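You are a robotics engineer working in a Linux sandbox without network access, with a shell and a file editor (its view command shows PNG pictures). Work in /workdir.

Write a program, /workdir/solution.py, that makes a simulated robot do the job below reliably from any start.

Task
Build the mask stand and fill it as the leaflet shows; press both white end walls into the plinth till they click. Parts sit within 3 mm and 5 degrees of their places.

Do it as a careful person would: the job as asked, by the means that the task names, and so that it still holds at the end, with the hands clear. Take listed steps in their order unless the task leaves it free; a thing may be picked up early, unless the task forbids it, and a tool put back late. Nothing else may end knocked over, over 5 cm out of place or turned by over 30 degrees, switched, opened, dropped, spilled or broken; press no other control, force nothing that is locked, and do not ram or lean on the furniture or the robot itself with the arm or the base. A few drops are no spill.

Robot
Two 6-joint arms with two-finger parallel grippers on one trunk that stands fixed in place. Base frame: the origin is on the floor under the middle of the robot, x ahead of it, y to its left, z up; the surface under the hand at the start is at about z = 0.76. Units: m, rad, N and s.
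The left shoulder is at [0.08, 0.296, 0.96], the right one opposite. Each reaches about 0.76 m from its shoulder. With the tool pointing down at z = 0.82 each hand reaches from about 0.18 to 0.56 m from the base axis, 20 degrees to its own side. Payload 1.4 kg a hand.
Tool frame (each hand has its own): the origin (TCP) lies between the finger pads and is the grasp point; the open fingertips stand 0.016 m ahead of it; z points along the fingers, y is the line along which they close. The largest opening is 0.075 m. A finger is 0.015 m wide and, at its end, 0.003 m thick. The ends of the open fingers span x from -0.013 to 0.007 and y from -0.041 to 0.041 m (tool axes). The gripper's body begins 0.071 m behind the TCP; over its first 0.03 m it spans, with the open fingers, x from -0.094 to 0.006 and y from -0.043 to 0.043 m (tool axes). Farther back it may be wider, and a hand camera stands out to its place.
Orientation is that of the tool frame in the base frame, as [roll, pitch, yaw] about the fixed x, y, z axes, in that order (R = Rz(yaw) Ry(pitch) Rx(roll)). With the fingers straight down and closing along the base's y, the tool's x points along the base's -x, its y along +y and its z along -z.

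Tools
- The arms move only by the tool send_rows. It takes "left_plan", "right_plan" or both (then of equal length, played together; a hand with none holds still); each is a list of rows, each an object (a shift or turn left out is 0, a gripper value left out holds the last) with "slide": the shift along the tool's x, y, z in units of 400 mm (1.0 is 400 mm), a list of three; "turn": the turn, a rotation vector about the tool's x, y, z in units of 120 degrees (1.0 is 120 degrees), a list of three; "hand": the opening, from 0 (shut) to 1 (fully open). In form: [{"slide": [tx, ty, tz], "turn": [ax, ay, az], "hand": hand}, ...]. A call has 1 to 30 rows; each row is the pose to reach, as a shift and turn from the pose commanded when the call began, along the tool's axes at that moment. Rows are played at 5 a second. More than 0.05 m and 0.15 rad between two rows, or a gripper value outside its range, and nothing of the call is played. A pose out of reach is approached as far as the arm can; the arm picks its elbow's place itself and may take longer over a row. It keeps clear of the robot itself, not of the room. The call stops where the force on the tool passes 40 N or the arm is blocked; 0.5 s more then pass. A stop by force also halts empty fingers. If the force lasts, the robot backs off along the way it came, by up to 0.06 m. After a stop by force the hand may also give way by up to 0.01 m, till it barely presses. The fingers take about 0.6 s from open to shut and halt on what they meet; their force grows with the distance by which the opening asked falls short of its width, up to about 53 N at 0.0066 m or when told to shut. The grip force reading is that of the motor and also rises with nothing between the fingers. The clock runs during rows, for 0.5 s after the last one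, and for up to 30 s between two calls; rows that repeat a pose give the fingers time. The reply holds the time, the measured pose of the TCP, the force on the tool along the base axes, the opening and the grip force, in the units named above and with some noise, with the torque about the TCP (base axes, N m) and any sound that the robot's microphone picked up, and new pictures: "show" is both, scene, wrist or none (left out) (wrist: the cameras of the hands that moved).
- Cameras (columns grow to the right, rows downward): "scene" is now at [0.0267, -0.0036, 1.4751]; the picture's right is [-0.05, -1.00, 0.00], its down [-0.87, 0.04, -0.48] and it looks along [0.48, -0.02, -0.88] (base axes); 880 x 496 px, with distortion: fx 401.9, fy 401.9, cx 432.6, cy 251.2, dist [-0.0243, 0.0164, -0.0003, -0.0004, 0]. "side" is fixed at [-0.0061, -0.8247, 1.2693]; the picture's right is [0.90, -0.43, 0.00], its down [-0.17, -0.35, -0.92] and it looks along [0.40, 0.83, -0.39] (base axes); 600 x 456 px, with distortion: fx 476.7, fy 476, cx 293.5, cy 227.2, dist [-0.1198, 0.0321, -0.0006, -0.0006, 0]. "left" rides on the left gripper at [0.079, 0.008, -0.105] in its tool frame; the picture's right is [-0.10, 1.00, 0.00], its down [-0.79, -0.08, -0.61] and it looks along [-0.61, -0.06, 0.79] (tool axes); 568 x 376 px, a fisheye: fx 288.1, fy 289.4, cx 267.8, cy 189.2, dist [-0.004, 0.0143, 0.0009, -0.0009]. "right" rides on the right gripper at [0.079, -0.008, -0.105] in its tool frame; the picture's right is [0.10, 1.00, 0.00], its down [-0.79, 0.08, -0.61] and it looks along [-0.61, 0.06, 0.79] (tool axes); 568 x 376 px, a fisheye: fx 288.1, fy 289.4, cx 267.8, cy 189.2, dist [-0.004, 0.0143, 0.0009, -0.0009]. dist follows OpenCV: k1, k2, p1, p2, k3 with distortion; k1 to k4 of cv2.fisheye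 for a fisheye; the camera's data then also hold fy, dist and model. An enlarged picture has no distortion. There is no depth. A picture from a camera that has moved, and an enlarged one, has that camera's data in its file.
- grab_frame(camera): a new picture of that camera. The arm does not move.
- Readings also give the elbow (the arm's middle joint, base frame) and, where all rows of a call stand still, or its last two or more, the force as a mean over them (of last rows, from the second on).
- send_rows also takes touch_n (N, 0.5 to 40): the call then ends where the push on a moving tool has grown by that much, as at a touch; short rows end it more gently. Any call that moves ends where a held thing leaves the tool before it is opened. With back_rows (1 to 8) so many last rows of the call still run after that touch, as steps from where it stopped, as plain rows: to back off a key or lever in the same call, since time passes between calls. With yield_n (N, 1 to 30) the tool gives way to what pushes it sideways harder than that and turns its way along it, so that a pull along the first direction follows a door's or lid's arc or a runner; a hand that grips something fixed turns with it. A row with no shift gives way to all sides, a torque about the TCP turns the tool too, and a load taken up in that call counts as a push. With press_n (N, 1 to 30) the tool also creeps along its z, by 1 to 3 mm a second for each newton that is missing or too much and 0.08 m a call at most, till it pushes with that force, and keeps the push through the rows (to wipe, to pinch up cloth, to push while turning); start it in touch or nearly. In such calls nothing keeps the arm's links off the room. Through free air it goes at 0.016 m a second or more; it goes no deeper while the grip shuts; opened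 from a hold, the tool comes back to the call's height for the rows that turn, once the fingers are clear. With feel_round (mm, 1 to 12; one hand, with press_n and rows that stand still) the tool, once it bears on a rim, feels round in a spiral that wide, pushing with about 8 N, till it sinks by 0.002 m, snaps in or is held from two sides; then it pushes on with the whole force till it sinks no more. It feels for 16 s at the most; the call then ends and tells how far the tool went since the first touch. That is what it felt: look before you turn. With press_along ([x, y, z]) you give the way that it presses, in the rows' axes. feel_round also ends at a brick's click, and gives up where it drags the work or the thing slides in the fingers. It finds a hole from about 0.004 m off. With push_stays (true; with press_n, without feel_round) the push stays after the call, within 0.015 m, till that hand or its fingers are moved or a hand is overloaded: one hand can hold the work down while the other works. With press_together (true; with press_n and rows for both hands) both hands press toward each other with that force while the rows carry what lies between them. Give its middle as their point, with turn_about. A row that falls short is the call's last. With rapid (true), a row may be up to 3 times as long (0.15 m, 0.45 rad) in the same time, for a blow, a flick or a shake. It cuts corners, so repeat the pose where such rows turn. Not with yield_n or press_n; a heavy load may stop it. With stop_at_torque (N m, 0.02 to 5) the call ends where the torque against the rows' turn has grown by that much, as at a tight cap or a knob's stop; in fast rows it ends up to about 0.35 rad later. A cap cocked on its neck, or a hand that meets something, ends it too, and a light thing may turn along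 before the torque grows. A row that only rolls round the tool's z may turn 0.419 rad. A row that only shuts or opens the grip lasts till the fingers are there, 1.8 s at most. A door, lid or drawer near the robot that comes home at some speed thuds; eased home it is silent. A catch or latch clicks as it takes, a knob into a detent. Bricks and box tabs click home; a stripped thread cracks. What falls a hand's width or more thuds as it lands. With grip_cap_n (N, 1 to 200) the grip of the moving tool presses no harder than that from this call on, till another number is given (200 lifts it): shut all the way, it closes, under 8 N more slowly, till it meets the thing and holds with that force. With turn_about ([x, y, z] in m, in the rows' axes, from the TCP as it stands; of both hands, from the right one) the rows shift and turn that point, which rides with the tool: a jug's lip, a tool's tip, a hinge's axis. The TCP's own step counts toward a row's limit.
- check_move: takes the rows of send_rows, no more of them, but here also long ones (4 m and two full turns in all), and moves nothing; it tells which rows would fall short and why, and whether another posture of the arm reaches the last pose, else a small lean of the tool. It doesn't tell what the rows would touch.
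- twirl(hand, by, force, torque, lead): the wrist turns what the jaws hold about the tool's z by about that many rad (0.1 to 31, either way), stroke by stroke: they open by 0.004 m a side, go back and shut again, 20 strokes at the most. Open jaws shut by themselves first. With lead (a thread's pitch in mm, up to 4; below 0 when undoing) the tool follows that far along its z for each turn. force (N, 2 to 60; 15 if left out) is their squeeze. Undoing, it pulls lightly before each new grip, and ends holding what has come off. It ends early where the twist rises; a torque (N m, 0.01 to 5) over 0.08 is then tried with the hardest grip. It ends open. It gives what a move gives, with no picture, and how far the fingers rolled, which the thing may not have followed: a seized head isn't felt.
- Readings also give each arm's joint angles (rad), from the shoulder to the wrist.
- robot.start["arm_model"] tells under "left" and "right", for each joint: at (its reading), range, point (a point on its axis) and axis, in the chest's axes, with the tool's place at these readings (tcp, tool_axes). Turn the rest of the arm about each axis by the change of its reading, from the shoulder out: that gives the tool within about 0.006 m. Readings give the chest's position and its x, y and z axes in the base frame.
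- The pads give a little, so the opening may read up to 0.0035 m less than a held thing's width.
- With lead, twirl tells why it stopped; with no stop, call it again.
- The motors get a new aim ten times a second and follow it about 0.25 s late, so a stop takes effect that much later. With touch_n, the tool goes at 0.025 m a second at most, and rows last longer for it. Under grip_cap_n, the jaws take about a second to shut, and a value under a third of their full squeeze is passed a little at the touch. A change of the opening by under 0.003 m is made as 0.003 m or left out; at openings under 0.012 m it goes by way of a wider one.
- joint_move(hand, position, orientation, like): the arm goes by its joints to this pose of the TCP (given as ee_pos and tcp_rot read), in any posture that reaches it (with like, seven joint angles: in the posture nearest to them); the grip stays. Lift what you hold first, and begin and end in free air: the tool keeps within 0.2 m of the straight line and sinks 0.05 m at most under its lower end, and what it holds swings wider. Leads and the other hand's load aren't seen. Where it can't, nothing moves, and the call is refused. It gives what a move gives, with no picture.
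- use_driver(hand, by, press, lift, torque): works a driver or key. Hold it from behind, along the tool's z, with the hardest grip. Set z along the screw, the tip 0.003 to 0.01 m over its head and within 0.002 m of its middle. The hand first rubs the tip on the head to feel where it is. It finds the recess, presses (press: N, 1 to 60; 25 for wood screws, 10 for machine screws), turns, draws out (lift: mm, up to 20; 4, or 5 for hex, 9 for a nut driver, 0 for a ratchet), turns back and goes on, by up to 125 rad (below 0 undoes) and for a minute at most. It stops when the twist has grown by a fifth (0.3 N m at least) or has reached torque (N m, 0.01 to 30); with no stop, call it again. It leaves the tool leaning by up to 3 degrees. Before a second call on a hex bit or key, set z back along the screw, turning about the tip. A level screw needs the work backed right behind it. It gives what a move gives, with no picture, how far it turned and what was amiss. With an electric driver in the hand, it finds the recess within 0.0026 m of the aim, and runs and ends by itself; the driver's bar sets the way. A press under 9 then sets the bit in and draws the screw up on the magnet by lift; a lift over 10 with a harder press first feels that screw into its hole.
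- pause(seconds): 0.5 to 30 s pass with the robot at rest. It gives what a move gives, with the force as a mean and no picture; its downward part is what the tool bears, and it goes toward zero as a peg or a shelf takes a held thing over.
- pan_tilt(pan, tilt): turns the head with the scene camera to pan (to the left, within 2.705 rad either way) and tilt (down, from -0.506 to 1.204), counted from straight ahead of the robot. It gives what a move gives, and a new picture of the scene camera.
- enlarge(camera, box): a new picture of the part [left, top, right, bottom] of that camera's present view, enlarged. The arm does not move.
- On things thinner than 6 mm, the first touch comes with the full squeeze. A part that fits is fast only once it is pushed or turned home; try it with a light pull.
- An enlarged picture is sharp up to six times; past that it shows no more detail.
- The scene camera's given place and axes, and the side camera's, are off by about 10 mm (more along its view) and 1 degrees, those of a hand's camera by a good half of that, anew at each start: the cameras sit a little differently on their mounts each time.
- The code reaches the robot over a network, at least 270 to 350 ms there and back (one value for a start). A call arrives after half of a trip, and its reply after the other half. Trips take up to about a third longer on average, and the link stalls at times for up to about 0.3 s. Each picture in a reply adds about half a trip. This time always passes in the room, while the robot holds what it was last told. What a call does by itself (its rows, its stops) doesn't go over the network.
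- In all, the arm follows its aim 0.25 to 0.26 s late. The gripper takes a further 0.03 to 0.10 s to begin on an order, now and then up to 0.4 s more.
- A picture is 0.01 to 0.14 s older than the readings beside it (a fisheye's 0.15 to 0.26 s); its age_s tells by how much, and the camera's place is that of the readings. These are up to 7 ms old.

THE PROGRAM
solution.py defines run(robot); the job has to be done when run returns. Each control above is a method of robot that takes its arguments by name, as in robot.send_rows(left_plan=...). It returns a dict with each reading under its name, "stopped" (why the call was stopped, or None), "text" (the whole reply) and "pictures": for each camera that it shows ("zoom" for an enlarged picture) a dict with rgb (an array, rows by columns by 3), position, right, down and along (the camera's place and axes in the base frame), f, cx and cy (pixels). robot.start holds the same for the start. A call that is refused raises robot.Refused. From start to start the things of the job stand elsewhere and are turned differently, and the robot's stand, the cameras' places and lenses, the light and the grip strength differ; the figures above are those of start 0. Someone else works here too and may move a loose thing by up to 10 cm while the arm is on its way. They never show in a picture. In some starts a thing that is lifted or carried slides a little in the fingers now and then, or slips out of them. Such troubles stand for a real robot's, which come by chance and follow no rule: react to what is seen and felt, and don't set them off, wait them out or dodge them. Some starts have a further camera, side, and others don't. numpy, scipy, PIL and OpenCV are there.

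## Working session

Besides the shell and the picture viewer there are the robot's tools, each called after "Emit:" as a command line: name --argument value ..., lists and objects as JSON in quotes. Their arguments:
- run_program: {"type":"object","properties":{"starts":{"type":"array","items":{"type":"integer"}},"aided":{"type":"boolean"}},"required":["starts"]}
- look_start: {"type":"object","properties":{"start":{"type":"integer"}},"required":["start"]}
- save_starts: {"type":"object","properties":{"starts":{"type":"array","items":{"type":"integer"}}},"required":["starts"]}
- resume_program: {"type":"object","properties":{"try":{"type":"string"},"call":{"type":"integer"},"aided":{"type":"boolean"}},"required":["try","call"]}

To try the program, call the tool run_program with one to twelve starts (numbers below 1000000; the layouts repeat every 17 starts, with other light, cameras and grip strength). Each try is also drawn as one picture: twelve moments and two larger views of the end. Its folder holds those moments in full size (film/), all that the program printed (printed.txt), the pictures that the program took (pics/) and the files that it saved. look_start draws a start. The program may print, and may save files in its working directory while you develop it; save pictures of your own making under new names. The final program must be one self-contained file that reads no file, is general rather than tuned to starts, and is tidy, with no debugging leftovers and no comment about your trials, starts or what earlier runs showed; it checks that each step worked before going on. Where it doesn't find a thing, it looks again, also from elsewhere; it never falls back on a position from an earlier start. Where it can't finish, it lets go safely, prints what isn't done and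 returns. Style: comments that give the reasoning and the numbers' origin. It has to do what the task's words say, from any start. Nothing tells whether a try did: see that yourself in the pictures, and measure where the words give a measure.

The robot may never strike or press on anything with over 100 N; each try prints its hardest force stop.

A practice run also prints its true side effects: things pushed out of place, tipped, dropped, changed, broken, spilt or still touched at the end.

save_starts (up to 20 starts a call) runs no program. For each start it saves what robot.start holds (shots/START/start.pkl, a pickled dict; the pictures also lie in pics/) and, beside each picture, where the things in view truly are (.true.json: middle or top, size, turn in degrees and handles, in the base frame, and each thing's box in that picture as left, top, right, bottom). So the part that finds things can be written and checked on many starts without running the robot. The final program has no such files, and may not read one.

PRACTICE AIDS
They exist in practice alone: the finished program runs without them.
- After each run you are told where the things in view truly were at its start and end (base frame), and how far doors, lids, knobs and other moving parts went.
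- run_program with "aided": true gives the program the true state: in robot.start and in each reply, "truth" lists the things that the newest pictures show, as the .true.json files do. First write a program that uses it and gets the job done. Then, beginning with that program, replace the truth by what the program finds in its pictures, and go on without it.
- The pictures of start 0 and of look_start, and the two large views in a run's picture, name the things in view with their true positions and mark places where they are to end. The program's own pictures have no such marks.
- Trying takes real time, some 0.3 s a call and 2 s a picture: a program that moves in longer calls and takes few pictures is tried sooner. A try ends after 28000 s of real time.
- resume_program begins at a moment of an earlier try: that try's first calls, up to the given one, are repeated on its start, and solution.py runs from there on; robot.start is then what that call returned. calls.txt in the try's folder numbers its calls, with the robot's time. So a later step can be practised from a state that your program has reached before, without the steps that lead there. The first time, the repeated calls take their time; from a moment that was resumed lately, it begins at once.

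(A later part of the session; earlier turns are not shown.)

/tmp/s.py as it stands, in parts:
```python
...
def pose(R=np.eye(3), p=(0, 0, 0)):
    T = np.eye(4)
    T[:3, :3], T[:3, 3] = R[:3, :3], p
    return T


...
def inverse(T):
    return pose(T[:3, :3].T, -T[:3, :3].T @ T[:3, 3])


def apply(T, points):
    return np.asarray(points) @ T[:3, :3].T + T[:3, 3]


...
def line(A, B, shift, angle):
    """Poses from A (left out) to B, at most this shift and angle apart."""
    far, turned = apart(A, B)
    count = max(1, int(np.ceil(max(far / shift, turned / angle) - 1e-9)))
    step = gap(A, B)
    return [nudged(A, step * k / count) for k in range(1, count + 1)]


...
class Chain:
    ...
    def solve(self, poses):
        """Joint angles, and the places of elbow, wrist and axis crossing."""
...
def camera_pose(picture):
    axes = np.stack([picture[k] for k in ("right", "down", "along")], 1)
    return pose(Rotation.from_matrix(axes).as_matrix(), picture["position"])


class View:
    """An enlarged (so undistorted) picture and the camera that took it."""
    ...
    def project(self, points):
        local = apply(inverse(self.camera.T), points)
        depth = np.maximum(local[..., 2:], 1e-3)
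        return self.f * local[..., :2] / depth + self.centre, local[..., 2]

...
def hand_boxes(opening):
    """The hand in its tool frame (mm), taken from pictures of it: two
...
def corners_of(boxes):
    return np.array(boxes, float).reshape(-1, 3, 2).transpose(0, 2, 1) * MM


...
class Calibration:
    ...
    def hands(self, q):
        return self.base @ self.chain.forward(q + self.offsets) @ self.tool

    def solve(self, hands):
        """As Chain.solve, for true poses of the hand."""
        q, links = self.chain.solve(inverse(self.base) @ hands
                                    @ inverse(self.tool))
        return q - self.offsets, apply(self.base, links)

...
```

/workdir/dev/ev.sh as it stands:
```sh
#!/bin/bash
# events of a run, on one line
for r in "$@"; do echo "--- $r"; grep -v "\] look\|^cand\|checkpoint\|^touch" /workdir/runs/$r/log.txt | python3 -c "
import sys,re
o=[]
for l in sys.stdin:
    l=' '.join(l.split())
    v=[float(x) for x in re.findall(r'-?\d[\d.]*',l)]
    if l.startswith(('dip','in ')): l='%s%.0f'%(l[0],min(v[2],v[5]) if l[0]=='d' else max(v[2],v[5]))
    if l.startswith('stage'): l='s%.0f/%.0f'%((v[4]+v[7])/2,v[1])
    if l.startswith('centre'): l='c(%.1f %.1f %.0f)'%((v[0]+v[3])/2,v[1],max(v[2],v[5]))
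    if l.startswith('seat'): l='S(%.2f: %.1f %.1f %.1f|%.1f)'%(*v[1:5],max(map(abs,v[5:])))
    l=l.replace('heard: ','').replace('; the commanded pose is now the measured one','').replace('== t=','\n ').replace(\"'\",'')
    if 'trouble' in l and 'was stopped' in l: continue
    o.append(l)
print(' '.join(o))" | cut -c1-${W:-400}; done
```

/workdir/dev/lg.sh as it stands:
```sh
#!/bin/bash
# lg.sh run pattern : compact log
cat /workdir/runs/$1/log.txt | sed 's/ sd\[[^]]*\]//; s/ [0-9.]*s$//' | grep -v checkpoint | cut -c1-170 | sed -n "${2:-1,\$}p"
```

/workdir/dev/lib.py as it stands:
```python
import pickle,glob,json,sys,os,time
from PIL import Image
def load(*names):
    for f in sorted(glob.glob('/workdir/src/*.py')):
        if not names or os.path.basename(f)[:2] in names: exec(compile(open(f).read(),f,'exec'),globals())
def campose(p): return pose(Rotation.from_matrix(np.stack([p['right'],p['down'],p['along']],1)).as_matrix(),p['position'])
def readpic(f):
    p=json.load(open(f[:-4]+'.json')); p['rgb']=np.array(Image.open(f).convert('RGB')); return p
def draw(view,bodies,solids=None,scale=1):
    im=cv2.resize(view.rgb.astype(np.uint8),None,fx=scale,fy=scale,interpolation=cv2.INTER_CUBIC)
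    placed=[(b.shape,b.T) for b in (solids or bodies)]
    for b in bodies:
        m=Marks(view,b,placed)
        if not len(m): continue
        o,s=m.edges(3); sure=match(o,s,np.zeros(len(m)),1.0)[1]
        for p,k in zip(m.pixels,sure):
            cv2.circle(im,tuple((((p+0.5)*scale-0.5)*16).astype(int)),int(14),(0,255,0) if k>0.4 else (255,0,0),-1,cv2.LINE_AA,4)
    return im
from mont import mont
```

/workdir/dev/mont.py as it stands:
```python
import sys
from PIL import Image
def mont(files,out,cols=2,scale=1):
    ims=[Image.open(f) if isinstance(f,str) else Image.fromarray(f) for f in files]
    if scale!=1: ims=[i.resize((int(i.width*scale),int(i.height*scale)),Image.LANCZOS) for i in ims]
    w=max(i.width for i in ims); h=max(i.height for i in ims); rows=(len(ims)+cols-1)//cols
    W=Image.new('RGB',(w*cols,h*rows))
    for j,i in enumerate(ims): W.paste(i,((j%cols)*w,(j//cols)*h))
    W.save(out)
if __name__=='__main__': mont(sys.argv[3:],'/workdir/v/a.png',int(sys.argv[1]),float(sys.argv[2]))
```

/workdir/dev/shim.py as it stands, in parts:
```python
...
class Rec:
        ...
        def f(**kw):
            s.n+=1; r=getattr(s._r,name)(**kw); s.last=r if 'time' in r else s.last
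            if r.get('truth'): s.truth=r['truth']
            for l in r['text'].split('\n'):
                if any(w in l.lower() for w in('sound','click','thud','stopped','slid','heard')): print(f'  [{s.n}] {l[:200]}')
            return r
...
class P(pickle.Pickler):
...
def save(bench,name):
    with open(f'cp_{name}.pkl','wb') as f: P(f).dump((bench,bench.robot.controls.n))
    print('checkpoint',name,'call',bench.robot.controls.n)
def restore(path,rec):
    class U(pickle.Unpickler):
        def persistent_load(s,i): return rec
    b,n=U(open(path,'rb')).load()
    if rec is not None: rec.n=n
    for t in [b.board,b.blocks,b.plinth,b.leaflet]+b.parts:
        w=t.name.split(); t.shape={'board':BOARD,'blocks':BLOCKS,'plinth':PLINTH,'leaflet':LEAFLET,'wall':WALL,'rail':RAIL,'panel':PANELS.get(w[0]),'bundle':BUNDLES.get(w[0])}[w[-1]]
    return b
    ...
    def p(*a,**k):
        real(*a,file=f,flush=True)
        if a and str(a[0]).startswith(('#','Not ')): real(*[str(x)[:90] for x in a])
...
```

Emit:
run_program --starts '[38,41,35,43,44,48]'

```text
start 38: the program ran to its end; ended at 1342 s after 526 calls; force stops 0; side effects: none; picture: runs/026_start38/film.png
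truly, at the start (base frame, m): green panel middle [0.4, 0.267, 0.794], turned -90.0 degrees; orange panel middle [0.455, 0.267, 0.8], turned -90.0 degrees; blue panel middle [0.51, 0.267, 0.806], turned -90.0 degrees; yellow mask bundle middle [0.573, 0.265, 0.813], turned -90.0 degrees; blue mask bundle middle [0.653, 0.167, 0.817], turned 68.0 degrees; header rail middle [0.361, -0.144, 0.793], turned 91.0 degrees; grooved end wall middle [0.455, -0.16, 0.836], turned -90.0 degrees; grooved end wall middle [0.455, -0.245, 0.836], turned -90.0 degrees; mask stand plinth middle [0.475, 0.02, 0.782], turned -90.0 degrees; grey parts board middle [0.515, 0.03, 0.773], turned -90.0 degrees; wet wipe pack middle [0.434, 0.538, 0.785], turned -40.0 degrees; travel wipe sachet middle [0.453, 0.588, 0.815], turned -78.0 degrees
truly, at the end (base frame, m): green panel middle [0.426, 0.021, 0.816], turned -90.0 degrees; orange panel middle [0.473, 0.021, 0.822], turned -90.0 degrees; blue panel middle [0.52, 0.021, 0.828], turned -90.0 degrees; yellow mask bundle middle [0.451, 0.021, 0.835], turned -89.0 degrees; blue mask bundle middle [0.495, 0.021, 0.839], turned -89.0 degrees; header rail middle [0.473, 0.022, 0.911], turned 90.0 degrees; grooved end wall middle [0.473, 0.119, 0.844], turned -90.0 degrees; grooved end wall middle [0.474, -0.077, 0.844], turned -90.0 degrees; wet wipe pack middle [0.434, 0.538, 0.785], turned -40.0 degrees; travel wipe sachet middle [0.453, 0.588, 0.815], turned -78.0 degrees; travel wipe sachet middle [0.383, 0.716, 0.766], turned -126.0 degrees; wet wipe pack middle [0.514, 0.609, 0.785], turned -37.0 degrees; travel wipe sachet middle [0.403, 0.747, 0.778], turned -114.0 degrees; wet wipe pack middle [0.602, 0.559, 0.836], turned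 -7.0 degrees; wet wipe pack middle [0.597, 0.698, 0.834], turned -165.0 degrees
truly, parts that move: kitchen scale tare button slides from 0 (shut) to 2 (open) mm: -0 at the start, -0 to -0 on the way, -0 at the end
# end t=1342 real=1700 calls=526

start 41: the program ran to its end; ended at 956 s after 389 calls; force stops 0; side effects: none; picture: runs/026_start41/film.png
truly, at the start (base frame, m): green panel middle [0.25, 0.218, 0.794], turned -90.0 degrees; orange panel middle [0.305, 0.218, 0.8], turned -90.0 degrees; blue panel middle [0.36, 0.217, 0.806], turned -90.0 degrees; yellow mask bundle middle [0.468, -0.076, 0.813], turned -137.0 degrees; blue mask bundle middle [0.503, 0.2, 0.817], turned 50.0 degrees; header rail middle [0.36, -0.337, 0.793], turned 177.0 degrees; grooved end wall middle [0.305, -0.21, 0.836], turned -90.0 degrees; grooved end wall middle [0.333, -0.294, 0.836], turned -89.0 degrees; mask stand plinth middle [0.325, -0.03, 0.782], turned -90.0 degrees; grey parts board middle [0.365, -0.02, 0.773], turned -90.0 degrees; wet wipe pack middle [0.284, 0.488, 0.785], turned -40.0 degrees; travel wipe sachet middle [0.303, 0.538, 0.815], turned -78.0 degrees; wet wipe pack middle [0.452, 0.509, 0.836], turned -7.0 degrees; mask stand leaflet middle [0.697, -0.082, 0.893], turned -91.0 degrees; wet wipe pack middle [0.364, 0.559, 0.785], turned -37.0 degrees; wet wipe pack middle [0.558, 0.462, 0.785], turned -4.0 degrees
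truly, at the end (base frame, m): green panel middle [0.278, -0.031, 0.816], turned -90.0 degrees; orange panel middle [0.325, -0.031, 0.822], turned -90.0 degrees; blue panel middle [0.372, -0.031, 0.828], turned -90.0 degrees; yellow mask bundle middle [0.303, -0.03, 0.835], turned -90.0 degrees; blue mask bundle middle [0.348, -0.031, 0.839], turned -90.0 degrees; header rail middle [0.325, -0.031, 0.911], turned -90.0 degrees; grooved end wall middle [0.325, 0.068, 0.844], turned -90.0 degrees; grooved end wall middle [0.325, -0.128, 0.844], turned -90.0 degrees; travel wipe sachet middle [0.303, 0.538, 0.815], turned -78.0 degrees; wet wipe pack middle [0.284, 0.488, 0.785], turned -40.0 degrees; wet wipe pack middle [0.452, 0.509, 0.836], turned -7.0 degrees; wet wipe pack middle [0.364, 0.559, 0.785], turned -37.0 degrees; wet wipe pack middle [0.447, 0.648, 0.834], turned -165.0 degrees; wet wipe pack middle [0.542, 0.565, 0.876], turned -88.0 degrees; travel wipe sachet middle [0.233, 0.666, 0.766], turned -126.0 degrees; wet wipe pack middle [0.414, 0.656, 0.785], turned -33.0 degrees
truly, parts that move: kitchen scale tare button slides from 0 (shut) to 2 (open) mm: -0 at the start, -0 to -0 on the way, -0 at the end
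# end t=956 real=1237 calls=389

start 35: the program ran to its end; ended at 896 s after 354 calls; force stops 0; side effects: none; picture: runs/026_start35/film.png
truly, at the start (base frame, m): green panel middle [0.3, 0.217, 0.794], turned -90.0 degrees; orange panel middle [0.355, 0.218, 0.8], turned -90.0 degrees; blue panel middle [0.41, 0.218, 0.806], turned -90.0 degrees; yellow mask bundle middle [0.477, 0.263, 0.813], turned -106.0 degrees; blue mask bundle middle [0.546, 0.246, 0.817], turned 93.0 degrees; header rail middle [0.526, -0.02, 0.793], turned -120.0 degrees; grooved end wall middle [0.355, -0.21, 0.836], turned -90.0 degrees; grooved end wall middle [0.355, -0.295, 0.836], turned -90.0 degrees; mask stand plinth middle [0.375, -0.03, 0.782], turned -90.0 degrees; grey parts board middle [0.415, -0.02, 0.773], turned -90.0 degrees; wet wipe pack middle [0.334, 0.488, 0.785], turned -40.0 degrees; travel wipe sachet middle [0.353, 0.538, 0.815], turned -78.0 degrees; wet wipe pack middle [0.502, 0.509, 0.836], turned -7.0 degrees; wet wipe pack middle [0.414, 0.559, 0.785], turned -37.0 degrees; wet wipe pack middle [0.608, 0.462, 0.785], turned -4.0 degrees; wet wipe pack middle [0.592, 0.565, 0.876], turned -87.0 degrees
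truly, at the end (base frame, m): green panel middle [0.327, -0.03, 0.816], turned -90.0 degrees; orange panel middle [0.374, -0.03, 0.822], turned -90.0 degrees; blue panel middle [0.421, -0.029, 0.828], turned -90.0 degrees; yellow mask bundle middle [0.35, -0.029, 0.835], turned 89.0 degrees; blue mask bundle middle [0.519, 0.248, 0.817], turned 93.0 degrees; header rail middle [0.526, -0.02, 0.793], turned -120.0 degrees; grooved end wall middle [0.374, 0.069, 0.844], turned -90.0 degrees; grooved end wall middle [0.374, -0.127, 0.844], turned -90.0 degrees; travel wipe sachet middle [0.353, 0.538, 0.815], turned -78.0 degrees; wet wipe pack middle [0.334, 0.488, 0.785], turned -40.0 degrees; wet wipe pack middle [0.414, 0.559, 0.785], turned -37.0 degrees; wet wipe pack middle [0.502, 0.509, 0.836], turned -7.0 degrees; travel wipe sachet middle [0.283, 0.666, 0.766], turned -126.0 degrees; travel wipe sachet middle [0.303, 0.697, 0.778], turned -114.0 degrees; wet wipe pack middle [0.497, 0.648, 0.834], turned -165.0 degrees; wet wipe pack middle [0.464, 0.656, 0.785], turned -33.0 degrees
truly, parts that move: kitchen scale tare button slides from 0 (shut) to 2 (open) mm: -0 at the start, -0 to -0 on the way, -0 at the end
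Not finished: the left arm can't reach that far.
Not done: the blue bundle is not in its place.
Not done: the header rail is not in its place.
# end t=896 real=1164 calls=354

start 43: the program ran to its end; ended at 900 s after 343 calls; force stops 0; side effects: none; picture: runs/026_start43/film.png
truly, at the start (base frame, m): green panel middle [0.35, 0.117, 0.794], turned -90.0 degrees; orange panel middle [0.405, 0.117, 0.8], turned -90.0 degrees; blue panel middle [0.46, 0.117, 0.806], turned -90.0 degrees; yellow mask bundle middle [0.603, -0.12, 0.813], turned 92.0 degrees; blue mask bundle middle [0.612, 0.089, 0.817], turned 71.0 degrees; header rail middle [0.541, -0.28, 0.793], turned -94.0 degrees; grooved end wall middle [0.405, -0.31, 0.836], turned -90.0 degrees; grooved end wall middle [0.405, -0.395, 0.836], turned -90.0 degrees; mask stand plinth middle [0.425, -0.13, 0.782], turned -90.0 degrees; travel wipe sachet middle [0.403, 0.438, 0.815], turned -78.0 degrees; grey parts board middle [0.465, -0.12, 0.773], turned -90.0 degrees; wet wipe pack middle [0.384, 0.388, 0.785], turned -40.0 degrees; travel wipe sachet middle [0.333, 0.566, 0.766], turned -126.0 degrees; travel wipe sachet middle [0.353, 0.597, 0.778], turned -114.0 degrees; wet wipe pack middle [0.464, 0.459, 0.785], turned -37.0 degrees; wet wipe pack middle [0.552, 0.409, 0.836], turned -7.0 degrees
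truly, at the end (base frame, m): green panel middle [0.35, 0.117, 0.794], turned -90.0 degrees; orange panel middle [0.405, 0.117, 0.8], turned -90.0 degrees; blue panel middle [0.517, 0.115, 0.773], turned -91.0 degrees; yellow mask bundle middle [0.603, -0.12, 0.813], turned 92.0 degrees; blue mask bundle middle [0.612, 0.089, 0.817], turned 71.0 degrees; header rail middle [0.541, -0.28, 0.793], turned -94.0 degrees; grooved end wall middle [0.425, -0.03, 0.845], turned -89.0 degrees; grooved end wall middle [0.428, -0.226, 0.845], turned -89.0 degrees; travel wipe sachet middle [0.403, 0.438, 0.815], turned -78.0 degrees; wet wipe pack middle [0.384, 0.388, 0.785], turned -40.0 degrees; travel wipe sachet middle [0.333, 0.566, 0.766], turned -126.0 degrees; travel wipe sachet middle [0.353, 0.597, 0.778], turned -114.0 degrees; wet wipe pack middle [0.464, 0.459, 0.785], turned -37.0 degrees; wet wipe pack middle [0.552, 0.409, 0.836], turned -7.0 degrees; wet wipe pack middle [0.547, 0.548, 0.834], turned -165.0 degrees; wet wipe pack middle [0.514, 0.556, 0.785], turned -33.0 degrees
truly, parts that move: kitchen scale tare button slides from 0 (shut) to 2 (open) mm: -0 at the start, -0 to -0 on the way, -0 at the end
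Not finished: the blue panel jams.
Not done: the blue panel is not in its place.
Not done: the orange panel is not in its place.
Not done: the green panel is not in its place.
Not done: the yellow bundle is not in its place.
Not done: the blue bundle is not in its place.
Not done: the header rail is not in its place.
Not done: not both walls were heard to click and stay so.
# end t=900 real=1447 calls=343

start 44: the program ran to its end; ended at 513 s after 172 calls; force stops 4, the hardest at 40 N; side effects: none; picture: runs/026_start44/film.png
truly, at the start (base frame, m): green panel middle [0.35, 0.167, 0.794], turned -90.0 degrees; orange panel middle [0.405, 0.167, 0.8], turned -90.0 degrees; blue panel middle [0.46, 0.168, 0.806], turned -90.0 degrees; yellow mask bundle middle [0.523, 0.165, 0.813], turned -90.0 degrees; blue mask bundle middle [0.611, 0.063, 0.817], turned 93.0 degrees; header rail middle [0.325, -0.274, 0.793], turned -92.0 degrees; grooved end wall middle [0.405, -0.26, 0.836], turned -90.0 degrees; grooved end wall middle [0.405, -0.345, 0.836], turned -90.0 degrees; mask stand plinth middle [0.425, -0.08, 0.782], turned -90.0 degrees; grey parts board middle [0.465, -0.07, 0.773], turned -90.0 degrees; wet wipe pack middle [0.384, 0.438, 0.785], turned -40.0 degrees; travel wipe sachet middle [0.403, 0.488, 0.815], turned -78.0 degrees; wet wipe pack middle [0.552, 0.459, 0.836], turned -7.0 degrees; wet wipe pack middle [0.464, 0.509, 0.785], turned -37.0 degrees
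truly, at the end (base frame, m): green panel middle [0.35, 0.168, 0.794], turned -90.0 degrees; orange panel middle [0.405, 0.168, 0.8], turned -90.0 degrees; blue panel middle [0.483, 0.146, 0.787], turned -90.0 degrees; yellow mask bundle middle [0.531, 0.166, 0.813], turned -90.0 degrees; blue mask bundle middle [0.611, 0.063, 0.817], turned 93.0 degrees; header rail middle [0.325, -0.274, 0.793], turned -92.0 degrees; grooved end wall middle [0.424, -0.177, 0.844], turned -90.0 degrees; grooved end wall middle [0.425, 0.018, 0.844], turned -90.0 degrees; travel wipe sachet middle [0.403, 0.488, 0.815], turned -78.0 degrees; wet wipe pack middle [0.384, 0.438, 0.785], turned -40.0 degrees; travel wipe sachet middle [0.333, 0.616, 0.766], turned -126.0 degrees; wet wipe pack middle [0.464, 0.509, 0.785], turned -37.0 degrees; travel wipe sachet middle [0.353, 0.647, 0.778], turned -114.0 degrees; wet wipe pack middle [0.552, 0.459, 0.836], turned -7.0 degrees; wet wipe pack middle [0.547, 0.598, 0.834], turned -165.0 degrees; wet wipe pack middle [0.514, 0.606, 0.785], turned -33.0 degrees
truly, parts that move: kitchen scale tare button slides from 0 (shut) to 2 (open) mm: -0 at the start, -0 to -0 on the way, -0 at the end
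Not finished: the left arm was stopped: stopped in row 10 (left hand): the force on the to
Not done: the blue panel is not in its place.
Not done: the orange panel is not in its place.
Not done: the green panel is not in its place.
Not done: the yellow bundle is not in its place.
Not done: the blue bundle is not in its place.
Not done: the header rail is not in its place.
Not done: not both walls were heard to click and stay so.
# end t=512 real=768 calls=172

start 48: the program ran to its end; ended at 917 s after 378 calls; force stops 0; side effects: none; picture: runs/026_start48/film.png
truly, at the start (base frame, m): green panel middle [0.25, 0.218, 0.794], turned -90.0 degrees; orange panel middle [0.305, 0.217, 0.8], turned -90.0 degrees; blue panel middle [0.36, 0.217, 0.806], turned -90.0 degrees; yellow mask bundle middle [0.5, 0.268, 0.813], turned 83.0 degrees; blue mask bundle middle [0.489, 0.08, 0.817], turned 75.0 degrees; header rail middle [0.409, -0.333, 0.793], turned -85.0 degrees; grooved end wall middle [0.305, -0.21, 0.836], turned -90.0 degrees; grooved end wall middle [0.333, -0.294, 0.836], turned -89.0 degrees; mask stand plinth middle [0.325, -0.03, 0.782], turned -90.0 degrees; grey parts board middle [0.365, -0.02, 0.773], turned -90.0 degrees; wet wipe pack middle [0.284, 0.488, 0.785], turned -40.0 degrees; wet wipe pack middle [0.452, 0.509, 0.836], turned -7.0 degrees; travel wipe sachet middle [0.303, 0.538, 0.815], turned -78.0 degrees; wet wipe pack middle [0.364, 0.559, 0.785], turned -37.0 degrees; wet wipe pack middle [0.558, 0.462, 0.785], turned -4.0 degrees; wet wipe pack middle [0.542, 0.565, 0.876], turned -87.0 degrees
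truly, at the end (base frame, m): green panel middle [0.278, -0.031, 0.816], turned -90.0 degrees; orange panel middle [0.325, -0.03, 0.822], turned -90.0 degrees; blue panel middle [0.372, -0.03, 0.828], turned -90.0 degrees; yellow mask bundle middle [0.303, -0.031, 0.835], turned -90.0 degrees; blue mask bundle middle [0.35, -0.03, 0.839], turned 90.0 degrees; header rail middle [0.324, -0.031, 0.911], turned 90.0 degrees; grooved end wall middle [0.325, 0.068, 0.844], turned -90.0 degrees; grooved end wall middle [0.325, -0.128, 0.844], turned -90.0 degrees; travel wipe sachet middle [0.303, 0.538, 0.815], turned -78.0 degrees; wet wipe pack middle [0.284, 0.488, 0.785], turned -40.0 degrees; wet wipe pack middle [0.452, 0.509, 0.836], turned -7.0 degrees; wet wipe pack middle [0.364, 0.559, 0.785], turned -37.0 degrees; wet wipe pack middle [0.447, 0.648, 0.834], turned -165.0 degrees; wet wipe pack middle [0.542, 0.565, 0.876], turned -87.0 degrees; travel wipe sachet middle [0.233, 0.666, 0.766], turned -126.0 degrees; wet wipe pack middle [0.414, 0.656, 0.785], turned -33.0 degrees
truly, parts that move: kitchen scale tare button slides from 0 (shut) to 2 (open) mm: -0 at the start, -0 to -0 on the way, -0 at the end
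# end t=916 real=1209 calls=378
```

```bash
cd /workdir && W=420 dev/ev.sh 026_start35 | tail -7; W=420 dev/ev.sh 026_start43 026_start44;  W=420 dev/ev.sh 026_start38 | tail -8
```

```text
 563 [yellow bundle] d-6 i-8 s32/5 s3/4 S(0.90: 0.4 -1.0 -0.6|0.3) S(0.94: 0.1 -0.4 -0.2|1.0) S(0.91: -0.4 -0.5 -0.4|0.4) 
 667 [blue bundle] trouble the left arm cant reach that far 
 718 [blue bundle] trouble the left arm cant reach that far 
 748 [blue bundle] trouble the left arm cant reach that far 
 777 [blue bundle] trouble the left arm cant reach that far 
 807 [blue bundle] trouble the left arm cant reach that far 
 836 [blue bundle] trouble the left arm cant reach that far Not finished: the left arm cant reach that far. Not done: the blue bundle is not in its place. Not done: the header rail is not in its place. # end t=896 real=1164 calls=354
--- 026_start43

 66 [left wall] d-5 i-7 s4/1 [54] snap click 28 S(0.90: 1.3 0.1 0.1|0.5) 
 175 [right wall] d-7 i-9 [91] snap click 28 S(0.87: 0.5 -0.4 0.2|0.3) 
 260 [blue panel] [122] pop d-10 i-14 s73/0 [129] pop s56/10 s26/9 s26/34 trouble the blue panel jams 
 374 [blue panel] d-1 d-7 i-17 s68/0 s49/8 s24/11 s24/34 trouble the blue panel jams 
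 491 [blue panel] d-5 i-14 s72/0 s52/7 s27/11 s26/36 trouble the blue panel jams 
 579 [blue panel] d-3 i2 [247] pop d-15 i-12 s67/0 s43/3 s25/12 trouble the blue panel jams 
 694 [blue panel] d-11 i-15 s75/2 s48/2 s25/7 s25/30 trouble the blue panel jams 
 782 [blue panel] d-8 i-14 s71/0 s52/8 s24/7 s24/30 trouble the blue panel jams Not finished: the blue panel jams. Not done: the blue panel is not in its place. Not done: the orange panel is not in its place. Not done: the green panel is not in its place. Not done: the yellow bundle is not in its place. Not done: the blue bundle is not in its place. Not done: the header rail is not in its place. Not done: not both wa
--- 026_start44

 66 [left wall] d-7 i-9 [45] snap click 28 S(0.98: 0.8 0.1 0.5|0.3) 
 162 [right wall] d-6 i-9 [81] snap click 20 S(0.92: 0.1 -0.1 0.5|0.4) 
 250 [blue panel] [109] pop [110] snap [112] pop d-1 [113] snap trouble the left arm cant reach that far 
 332 [blue panel] trouble the left arm cant reach that far 
 363 [blue panel] [134] stopped in row 7 (left hand): the force on the tool passed its limit at 40 N (the readings are from after the stop) 
 392 [blue panel] [143] stopped in row 13 (left hand): the force on the tool passed its limit at 40 N (the readings are from after the stop) 
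 421 [blue panel] [152] stopped in row 12 (left hand): the force on the tool passed its limit at 40 N (the readings are from after the stop) [154] pop 
 451 [blue panel] [157] snap [161] stopped in row 10 (left hand): the force on the tool passed its limit at 40 N (the readings are from after the stop) Not finished: the left arm was stopped: stopped in row 10 (left hand): the force on the tool passed its limit at 40 N (the readings are from after the stop). [166] pop Not done: the blue panel is not in its place. Not done: the orange panel is not in its place. Not do
 510 [green panel] d-8 i-10 s80/2 s55/5 s25/2 s-10/4 S(0.98: 0.3 0.0 0.0|0.6) again left wall None [258] snap again right wall 20 
 672 [yellow bundle] d-9 i-14 s19/0 s0/0 S(0.88: -0.7 -0.2 -0.0|0.1) S(0.97: 1.4 -0.1 -0.1|0.1) 
 776 [blue bundle] trouble the blue bundle cant be seen in the hand 
 816 [blue bundle] d-10 i-4 s85/5 [344] pop s71/20 trouble the blue bundle jams 
 903 [blue bundle] trouble the blue bundle and the plinth cant both be seen 
 934 [blue bundle] d-10 i-3 d-9 i-4 s65/0 s66/26 trouble the blue bundle jams 
 1026 [blue bundle] d-10 i-15 s68/0 s39/0 s8/0 s4/2 S(0.85: -1.4 -1.5 -0.0|0.2) S(0.88: 0.5 -0.3 0.0|0.1) S(0.92: -2.1 -0.8 -0.1|0.6) [457] pop [458] snap again left wall None [467] snap again right wall 20 
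 1189 [header rail] [492] pop, pop d-7 i-9 S(0.99: 0.0 0.4 1.5|0.4) [510] snap again left wall 20 [522] snap again right wall 20 # end t=1342 real=1700 calls=526
```

```bash
cd /workdir && dev/lg.sh 026_start43 | sed -n '/blue panel/,/jams/p' | grep -v "^cand" | sed 's/ all:[^ ]*//' | cut -c1-150 | head -22; echo; dev/lg.sh 026_start44 | sed -n '/blue panel/,/stopped/p' | grep -v "^cand" | sed 's/ all:[^ ]*//' | cut -c1-150 | head -24; python3 dev/mont.py 1 0.8 runs/026_start43/o132.jpg runs/026_start44/o115.jpg 2>&1 | tail -1; ls runs/026_start44/o1[0-3]*
```

```text
  [9] look l d[3.6 10.6 -1.7 | 0.8 0.5 -0.9] plinth:216/0.83 
  [18] look r d[0.3 -5.7 -13.3 | 0.1 2.0 -2.6] plinth:259/0.92 
== t=66 ['left wall']
  [23] look r d[-0.2 2.9 1.9 | 0.1 -0.1 -0.2] leftwal:527/0.93 
  [25] look r d[2.0 -0.0 -0.4 | -0.1 -0.0 0.0] leftwal:262/0.85 
  [31] look r d[-1.1 -0.9 0.2 | 0.0 -0.0 -0.2] leftwal:720/0.88  grip[4.0 -0.0 -0.9 | -0.0 0.5 -0.3]
  [35] look r d[-3.6 0.1 -0.8 | 0.0 0.7 0.1] plinth:329/0.99 leftwal:456/0.86  grip[0.2 -0.6 1.2 | 0.1 -0.2 0.1]
  [38] look r d[1.0 0.1 -0.3 | 0.1 0.1 0.0] plinth:340/0.97 leftwal:434/0.82  grip[-0.0 0.2 -0.3 | 0.0 -0.1 -0.1]
dip [ 0.57  6.11 -5.35  0.19  5.81  2.79]
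  [48] look r d[0.2 -0.9 -0.0 | -0.2 0.1 -0.2] plinth:348/0.98 leftwal:409/0.81  grip[-0.1 -0.2 -0.6 | -0.6 -0.3 0.1]
in [-0.1   1.98 -8.09  0.29  1.97 -6.84]
  [51] look r d[-0.1 0.3 0.3 | 0.1 -0.0 0.1] plinth:345/0.97 leftwal:408/0.82  grip[0.0 -0.1 0.1 | -0.1 -0.0 0.1]
stage 3 1.2 [0.   1.63 3.89 0.17 1.62 4.91]
  [54] heard: snap
click 28
seat left wall 426 0.90 1.2904982633569206 0.1258895217638445 0.08856849145277845 0.05189812266945586 -0.4783739795420244 0.0034958003335575586
== t=175 ['right wall']
  [65] look r d[-1.3 0.3 0.9 | -0.1 -0.1 -0.1] rightwa:635/0.88 
  [67] look r d[1.2 -0.5 -0.0 | -0.0 0.1 -0.0] rightwa:256/0.84 
  [73] look r d[0.2 0.8 0.0 | 0.0 -0.1 0.2] rightwa:780/0.81  grip[-4.0 -0.3 -0.4 | 0.2 -0.5 0.1]
  [77] look r d[-0.8 0.8 -0.2 | 0.0 -0.2 0.0] plinth:395/0.99 rightwa:595/0.85  grip[-0.0 -0.3 -0.5 | 0.0 0.1 -0.2]
  [80] look r d[1.2 0.1 -0.3 | -0.0 -0.0 0.0] plinth:415/0.96 rightwa:572/0.85  grip[0.0 0.0 0.0 | -0.0 0.1 0.0]

  [11] look l d[8.1 -0.6 -6.8 | 4.1 1.1 -7.3] plinth:224/0.55 
  [16] look r d[4.1 1.0 0.8 | 0.5 1.2 -5.7] plinth:240/0.96 
== t=66 ['left wall']
  [21] look r d[2.1 7.4 -0.3 | 0.7 0.3 -0.1] leftwal:519/0.85 
  [23] look r d[-0.1 1.9 -0.2 | -0.0 0.1 0.2] leftwal:213/0.96 
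  [29] look r d[0.1 -0.9 -0.4 | 0.0 -0.1 -0.1] leftwal:564/0.88  grip[0.2 -0.7 -0.8 | 0.1 0.5 -0.1]
  [33] look r d[-1.0 1.0 -2.6 | -0.1 0.2 0.3] plinth:281/0.98 leftwal:361/0.88  grip[-0.3 -1.8 4.4 | 1.0 -0.4 -0.6]
  [36] look r d[-0.3 -0.2 -0.3 | -0.0 -0.0 -0.0] plinth:311/0.98 leftwal:308/0.91  grip[0.0 1.7 1.1 | 0.7 -0.1 0.5]
dip [-0.56 -4.88  1.11 -0.55 -5.15 -6.57]
  [42] look r d[1.3 -0.8 0.6 | -0.0 0.1 -0.2] plinth:298/0.95 leftwal:283/0.91  grip[0.2 -1.2 -0.8 | -0.5 0.1 -0.3]
in [-0.1   1.98 -9.6  -0.49  1.97 -8.74]
  [45] heard: snap
click 28
seat left wall 476 0.98 0.7580683598050753 0.08371268292116374 0.5179596065084668 0.18838130340565493 -0.26481287001892484 -0.139078213154412
== t=162 ['right wall']
  [56] look r d[0.9 -0.7 0.5 | 0.3 -0.0 -0.1] rightwa:489/0.88 
  [58] look r d[0.1 0.3 0.9 | 0.0 0.3 0.1] rightwa:240/0.90 
  [64] look r d[-0.3 0.3 -0.7 | -0.0 -0.2 -0.0] rightwa:441/0.90  grip[-0.1 -0.2 0.1 | 0.1 0.1 0.1]
  [67] look r d[-0.0 0.7 -0.0 | -0.1 -0.2 0.1] plinth:400/0.94 rightwa:402/0.94  grip[0.2 0.4 -0.7 | -0.0 -0.0 -0.4]
  [70] look r d[-0.1 -0.6 0.1 | 0.1 0.0 -0.0] plinth:420/0.92 rightwa:334/0.93  grip[-0.2 -0.1 0.1 | -0.0 -0.0 0.2]
dip [-0.28  5.68 -5.96 -0.09  5.39  2.13]
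  [79] look r d[0.3 0.8 0.0 | -0.2 -0.2 0.0] plinth:396/0.95 rightwa:357/0.93  grip[0.2 0.0 0.1 | 0.0 0.0 -0.3]
in [ 0.52 -0.09 -9.47 -0.58 -0.1  -9.71]
  [81] heard: snap
FileNotFoundError: [Errno 2] No such file or directory: 'runs/026_start43/o132.jpg'
runs/026_start44/o100.jpg
runs/026_start44/o104.jpg
runs/026_start44/o107.jpg
runs/026_start44/o115.jpg
runs/026_start44/o126.jpg
```

```bash
cd /workdir && cat > dev/seg.sh <<'EOF'
#!/bin/bash
# seg.sh run first_time lines : compact log from the step that began at that time
sed -n "/^== t=$2 /,\$p" /workdir/runs/$1/log.txt | grep -v "^cand\|checkpoint" | sed -E 's/ sd\[[^]]*\]//; s/ [0-9.]+s$//; s/ all:[0-9]+\/[0-9.]+//; s/([0-9]\.[0-9])[0-9]+/\1/g; s/  +/ /g; s/ look//' | cut -c1-150 | head -${3:-20}
EOF
chmod +x dev/seg.sh; sed -i -E 's/\(\[0-9\]\\\.\[0-9\]\)\[0-9\]\+/([0-9]\\.[0-9][0-9])[0-9]+/' dev/seg.sh; dev/seg.sh 026_start43 260 20; dev/seg.sh 026_start44 250 18; ls runs/026_start43/o1[2-3]*
```

```text
== t=260 ['blue panel']
 [102] l d[4.1 -0.3 1.9 | -2.1 1.2 0.6] bluepan:295/0.96 
 [104] l d[-0.6 1.0 0.4 | -0.0 0.1 0.4] bluepan:89/0.91 
 [109] l d[0.6 -0.2 -0.7 | 0.1 -0.1 -0.2] bluepan:364/0.91 grip[0.2 0.0 -1.1 | -0.2 0.4 0.3]
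 [113] l d[1.4 0.7 -2.6 | 0.6 0.1 -0.2] plinth:326/0.88 bluepan:249/0.94 grip[0.1 -0.0 0.4 | 0.4 -0.1 0.3]
 [116] l d[0.1 -0.0 0.2 | 0.0 -0.1 -0.0] plinth:319/0.87 bluepan:256/0.94 grip[-0.1 0.1 0.1 | -0.0 0.0 -0.1]
 [122] heard: pop
dip [-0.12 -0.88 -9.59 0.3 -0.88 -9.77]
 [125] l d[-0.3 -0.1 -0.8 | -0.1 0.1 0.0] plinth:250/0.98 bluepan:204/0.94 grip[-0.1 0.0 -0.1 | 0.0 0.1 0.0]
in [ -0.04 -0.4 -13.62 -0.42 -0.4 -13.87]
 [128] l d[0.4 -0.0 0.3 | 0.0 -0.0 0.1] plinth:225/0.98 bluepan:127/0.95 grip[-0.2 -0.2 0.2 | -0.1 0.3 -0.1]
stage 74 0.0 [ 0.96 -0.5 72.77 0.22 -0.5 73.08]
 [129] heard: pop
 [131] l d[-0.4 -0.2 1.2 | 0.0 0.0 -0.1] plinth:310/0.78 bluepan:120/0.95 grip[-0.1 0.1 0.6 | 0.1 0.1 0.1]
stage 45 10.2 [ 1.72 -1.01 55.87 1.21 -1.01 55.26]
 [134] l d[0.3 -0.3 -0.1 | -0.0 -0.2 0.1] plinth:225/0.85 bluepan:114/0.95 grip[-0.3 -0.2 -0.2 | 0.4 -0.2 0.3]
stage 17 8.6 [ 1.34 -1.77 27.36 1.73 -1.78 25.18]
 [137] l d[0.4 0.6 1.3 | -0.1 -0.0 -0.1] plinth:239/0.85 bluepan:111/0.97 grip[-0.3 -0.6 0.7 | 0.9 -0.7 0.6]
stage -9 34.1 [ 0.91 -2.04 29.63 3.3 -2.19 22.45]
trouble the blue panel jams
== t=250 ['blue panel']
 [92] l d[1.0 20.0 5.7 | -3.9 0.8 1.3] bluepan:335/0.99 
 [94] l d[1.0 -0.5 -0.1 | 0.1 0.5 -0.1] bluepan:135/0.92 
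 [100] l d[-0.8 0.3 0.2 | 0.2 -0.8 0.1] bluepan:374/0.96 grip[0.3 -0.1 0.3 | -0.0 0.1 0.2]
 [104] l d[-6.8 8.2 2.3 | 0.8 -0.5 0.1] plinth:299/0.96 bluepan:304/0.97 grip[-0.0 -0.2 -0.1 | 0.1 -0.1 0.1]
 [107] l d[-0.2 0.1 0.9 | -0.1 -0.1 0.0] plinth:289/0.97 bluepan:303/0.95 grip[-0.1 0.1 -0.0 | 0.0 -0.0 -0.1]
 [109] heard: pop
 [110] heard: snap
 [112] heard: pop
dip [ 3.13 -3.38 1.7 3.45 -3.41 -1.32]
 [113] heard: snap
 [115] l d[-0.3 0.2 -0.2 | 0.0 -0.0 0.0] plinth:287/0.94 bluepan:314/0.93 grip[-0.1 -1.0 7.2 | 3.8 -0.1 -0.0]
trouble the left arm can't reach that far
== t=332 ['blue panel']
 [126] l d[-7.5 8.0 -10.2 | 1.0 0.6 0.2] plinth:364/0.85 bluepan:353/0.90 grip[0.1 -0.1 -0.5 | -2.8 0.1 0.1]
trouble the left arm can't reach that far
== t=363 ['blue panel']
 [134] stopped in row 7 (left hand): the force on the tool passed its limit at 40 N (the readings are from after the stop); the commanded pose is now 
runs/026_start43/o125.jpg
runs/026_start43/o128.jpg
runs/026_start43/o131.jpg
runs/026_start43/o134.jpg
runs/026_start43/o137.jpg
```

```bash
cd /workdir && python3 dev/mont.py 1 0.85 runs/026_start43/o137.jpg runs/026_start44/o115.jpg runs/026_start44/o126.jpg
```

```text
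(no output)
```

View /workdir/v/a.png

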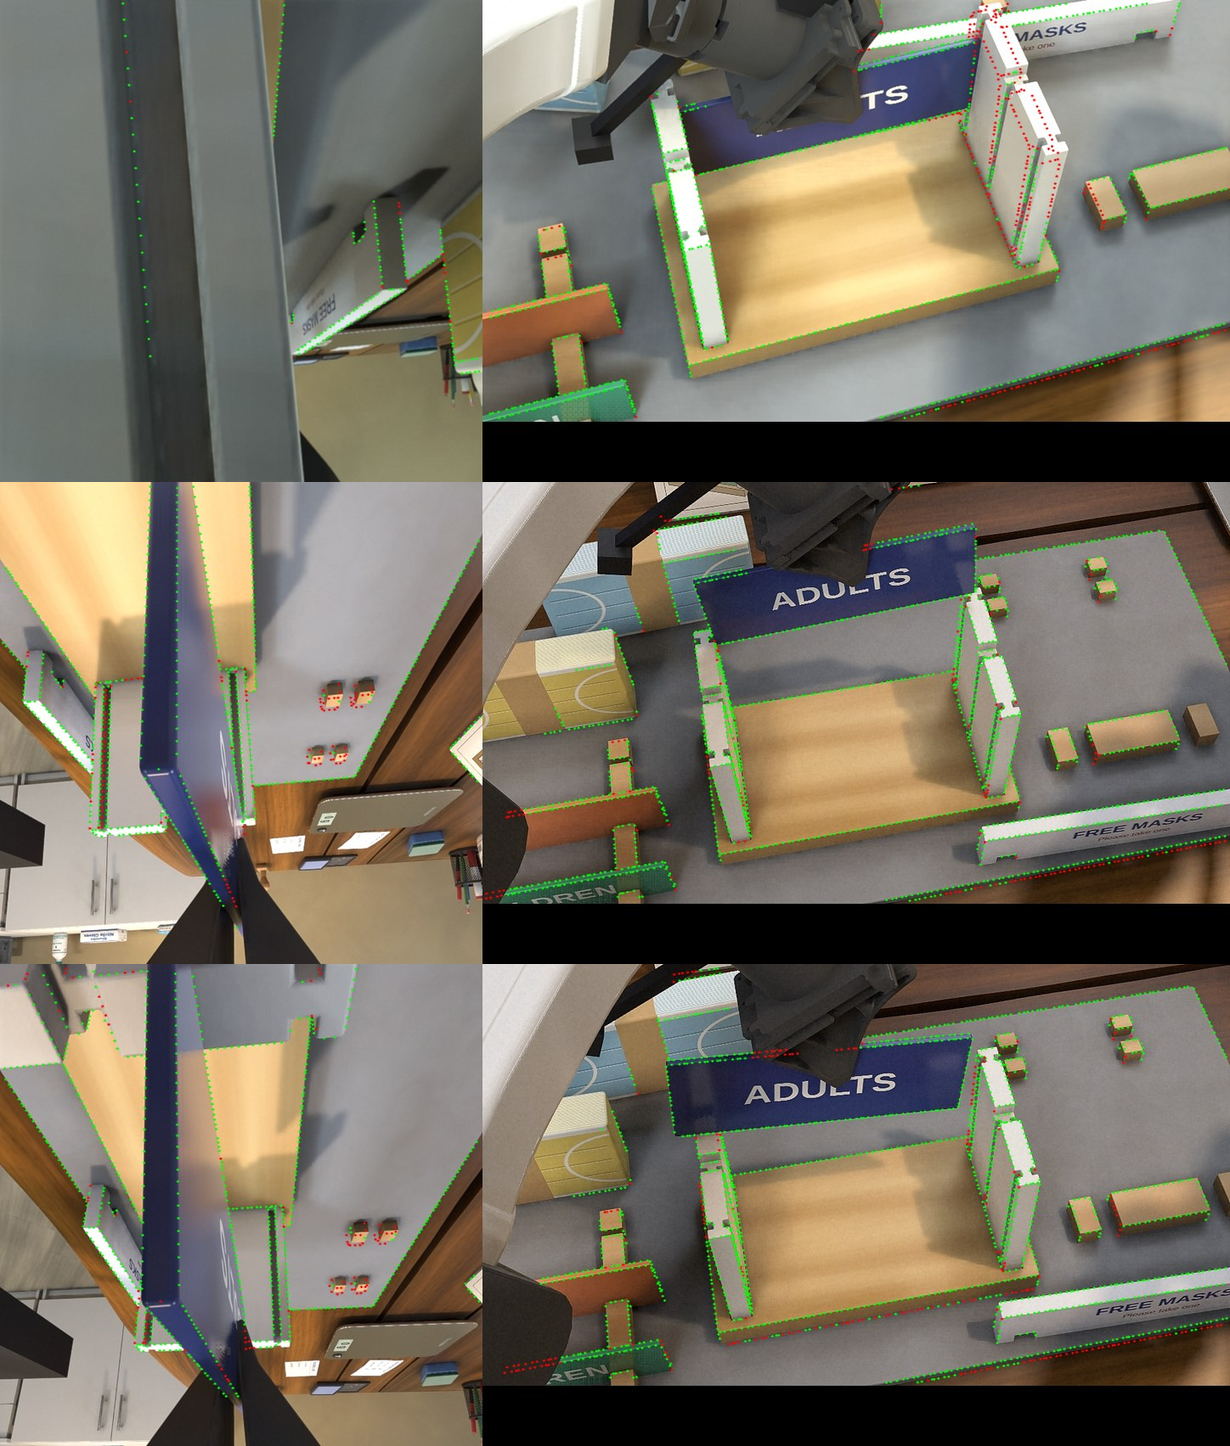

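```bash
cd /workdir/dev && cat > t19.py <<'EOF'
from shim import *
def pairs(run):
    fs=sorted(glob.glob(f'/workdir/runs/{run}/pics/*zoom.png')); J=[json.load(open(f[:-4]+'.json')) for f in fs]
    return [(fs[k-1],fs[k]) for k in range(1,len(fs)) if J[k]['position'][2]>1.4 and J[k-1]['position'][2]<1.3 and int(fs[k][-12:-9])-int(fs[k-1][-12:-9])==1]
def hand_of(b,a,f):
    rd=camera_pose(json.load(open(f[:-4]+'.json')))@inverse(inverse(read0(a))@camera_pose(a.lens)); return a.calibration.hands(a.chain.solve(rd)[0])[0]
def read0(a):
    s=a.robot.start; return pose(Rotation.from_euler('xyz',s[a.side+'_tcp_rot']).as_matrix(),s[a.side+'_ee_pos'])
if __name__=='__main__':
    ims=[]
    for run,side,lo,hi in (('026_start43',0,100,140),('026_start44',0,95,130),('026_start43',1,30,60),('026_start41',0,230,330)):
        b=restore(sorted(glob.glob(f'/workdir/runs/{run}/cp_*'))[-1],None); a=b.arms[side]; best=None
        for h,s in pairs(run):
            if not lo<=int(h[-12:-9])<=hi: continue
            H=hand_of(b,a,h); v=View(readpic(s),b.head); px=v.project(apply(H,np.array([[0,0,-130],[88,0,-120],[-20,0,-170]])*MM))[0]
            sc=np.minimum(px,v.size-px).min()
            if best is None or sc>best[0]: best=sc,H,v
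        sc,H,v=best; im=np.ascontiguousarray(v.rgb.astype(np.uint8))
        for c in corners_of(hand_boxes(.004)[14:]):
            P=np.array(list(product(*c.T))); p=v.project(apply(H,P))[0].astype(int)
            for i,j in product(range(8),range(8)):
                if bin(i^j).count('1')==1: cv2.line(im,tuple(p[i]),tuple(p[j]),(0,255,0),1)
        c=v.project(apply(H,np.array([30,0,-120])*MM))[0].astype(int); x,y=np.clip(c-[200,170],0,v.size-[400,340]); ims.append(cv2.resize(im[y:y+340,x:x+400],None,fx=1.6,fy=1.6))
    Image.fromarray(np.vstack([np.hstack(ims[:2]),np.hstack(ims[2:])])).save('/workdir/v/a.png')
EOF
python3 t19.py; cd ..; dev/seg.sh 026_start35 667 8;  dev/seg.sh 026_start38 776 16
```

```text
== t=667 ['blue bundle']
 [282] l d[-0.8 -1.5 -0.6 | 0.3 0.3 -0.0] bluebun:416/0.95 
 [284] l d[0.2 2.5 -0.5 | 0.0 -0.2 0.1] bluebun:119/0.94 
 [290] l d[-0.9 -1.4 0.9 | -0.1 -0.2 0.1] bluebun:451/0.96 grip[-1.7 -1.9 2.4 | -0.2 -6.8 -0.5]
 [294] l d[1.6 -0.8 1.7 | 0.1 -0.0 -0.1] plinth:107/0.92 bluebun:368/0.91 grip[-0.6 -0.0 0.5 | -0.1 -0.9 -0.0]
trouble the left arm can't reach that far
== t=718 ['blue bundle']
 [304] l d[-2.0 2.8 -2.4 | 0.3 0.1 -0.1] plinth:110/0.93 bluebun:375/0.91 grip[-0.0 -0.1 0.2 | -0.0 0.4 0.0]
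== t=776 ['blue bundle']
 [306] l d[0.8 -1.2 -2.7 | 0.1 0.2 -0.1] bluebun:160/0.99 
 [308] l d[-0.3 1.6 0.5 | -0.1 0.4 -0.6] bluebun:91/0.93 
 [314] l d[0.5 0.6 -0.6 | -0.1 0.0 0.2] bluebun:196/0.43 grip[-2.8 -1.1 5.3 | 0.5 -2.6 0.9]
trouble the blue bundle can't be seen in the hand
== t=816 ['blue bundle']
 [324] l d[-8.9 -0.9 0.9 | 0.3 -1.2 0.0] plinth:114/0.79 bluebun:328/0.53 grip[1.1 1.3 0.2 | -0.4 1.2 -0.6]
 [327] l d[-1.4 -3.7 3.5 | 0.9 0.0 0.4] plinth:116/0.81 bluebun:331/0.50 grip[0.8 3.5 3.0 | -1.0 1.5 0.3]
 [329] l d[1.6 -0.8 0.4 | 0.0 0.4 0.1] plinth:101/0.93 bluebun:335/0.53 grip[4.0 1.0 -1.4 | -0.4 4.7 0.3]
dip [ 0.23 0.93 -9.4 0.38 0.93 -9.65]
 [338] l d[1.1 4.8 3.7 | -0.2 1.0 -0.2] plinth:105/0.90 bluebun:326/0.43 grip[-1.1 -3.8 -0.3 | 0.6 0.7 0.8]
 [340] l d[-0.1 0.1 -1.4 | -0.2 -0.1 -0.1] plinth:105/0.91 bluebun:305/0.63 grip[-3.0 -1.7 -2.4 | 2.3 -7.7 -1.4]
in [ -6.31 -3.79 -3.67 -8.04 -3.99 -11.85]
 [343] l d[-2.1 -3.6 -0.6 | 0.4 -0.4 0.4] plinth:136/0.79 bluebun:295/0.60 grip[1.6 4.2 -0.3 | -0.7 1.8 -1.2]
stage 80 4.6 [ 5.86 1.67 84.01 1.56 1.61 85.14]
 [344] heard: pop
```

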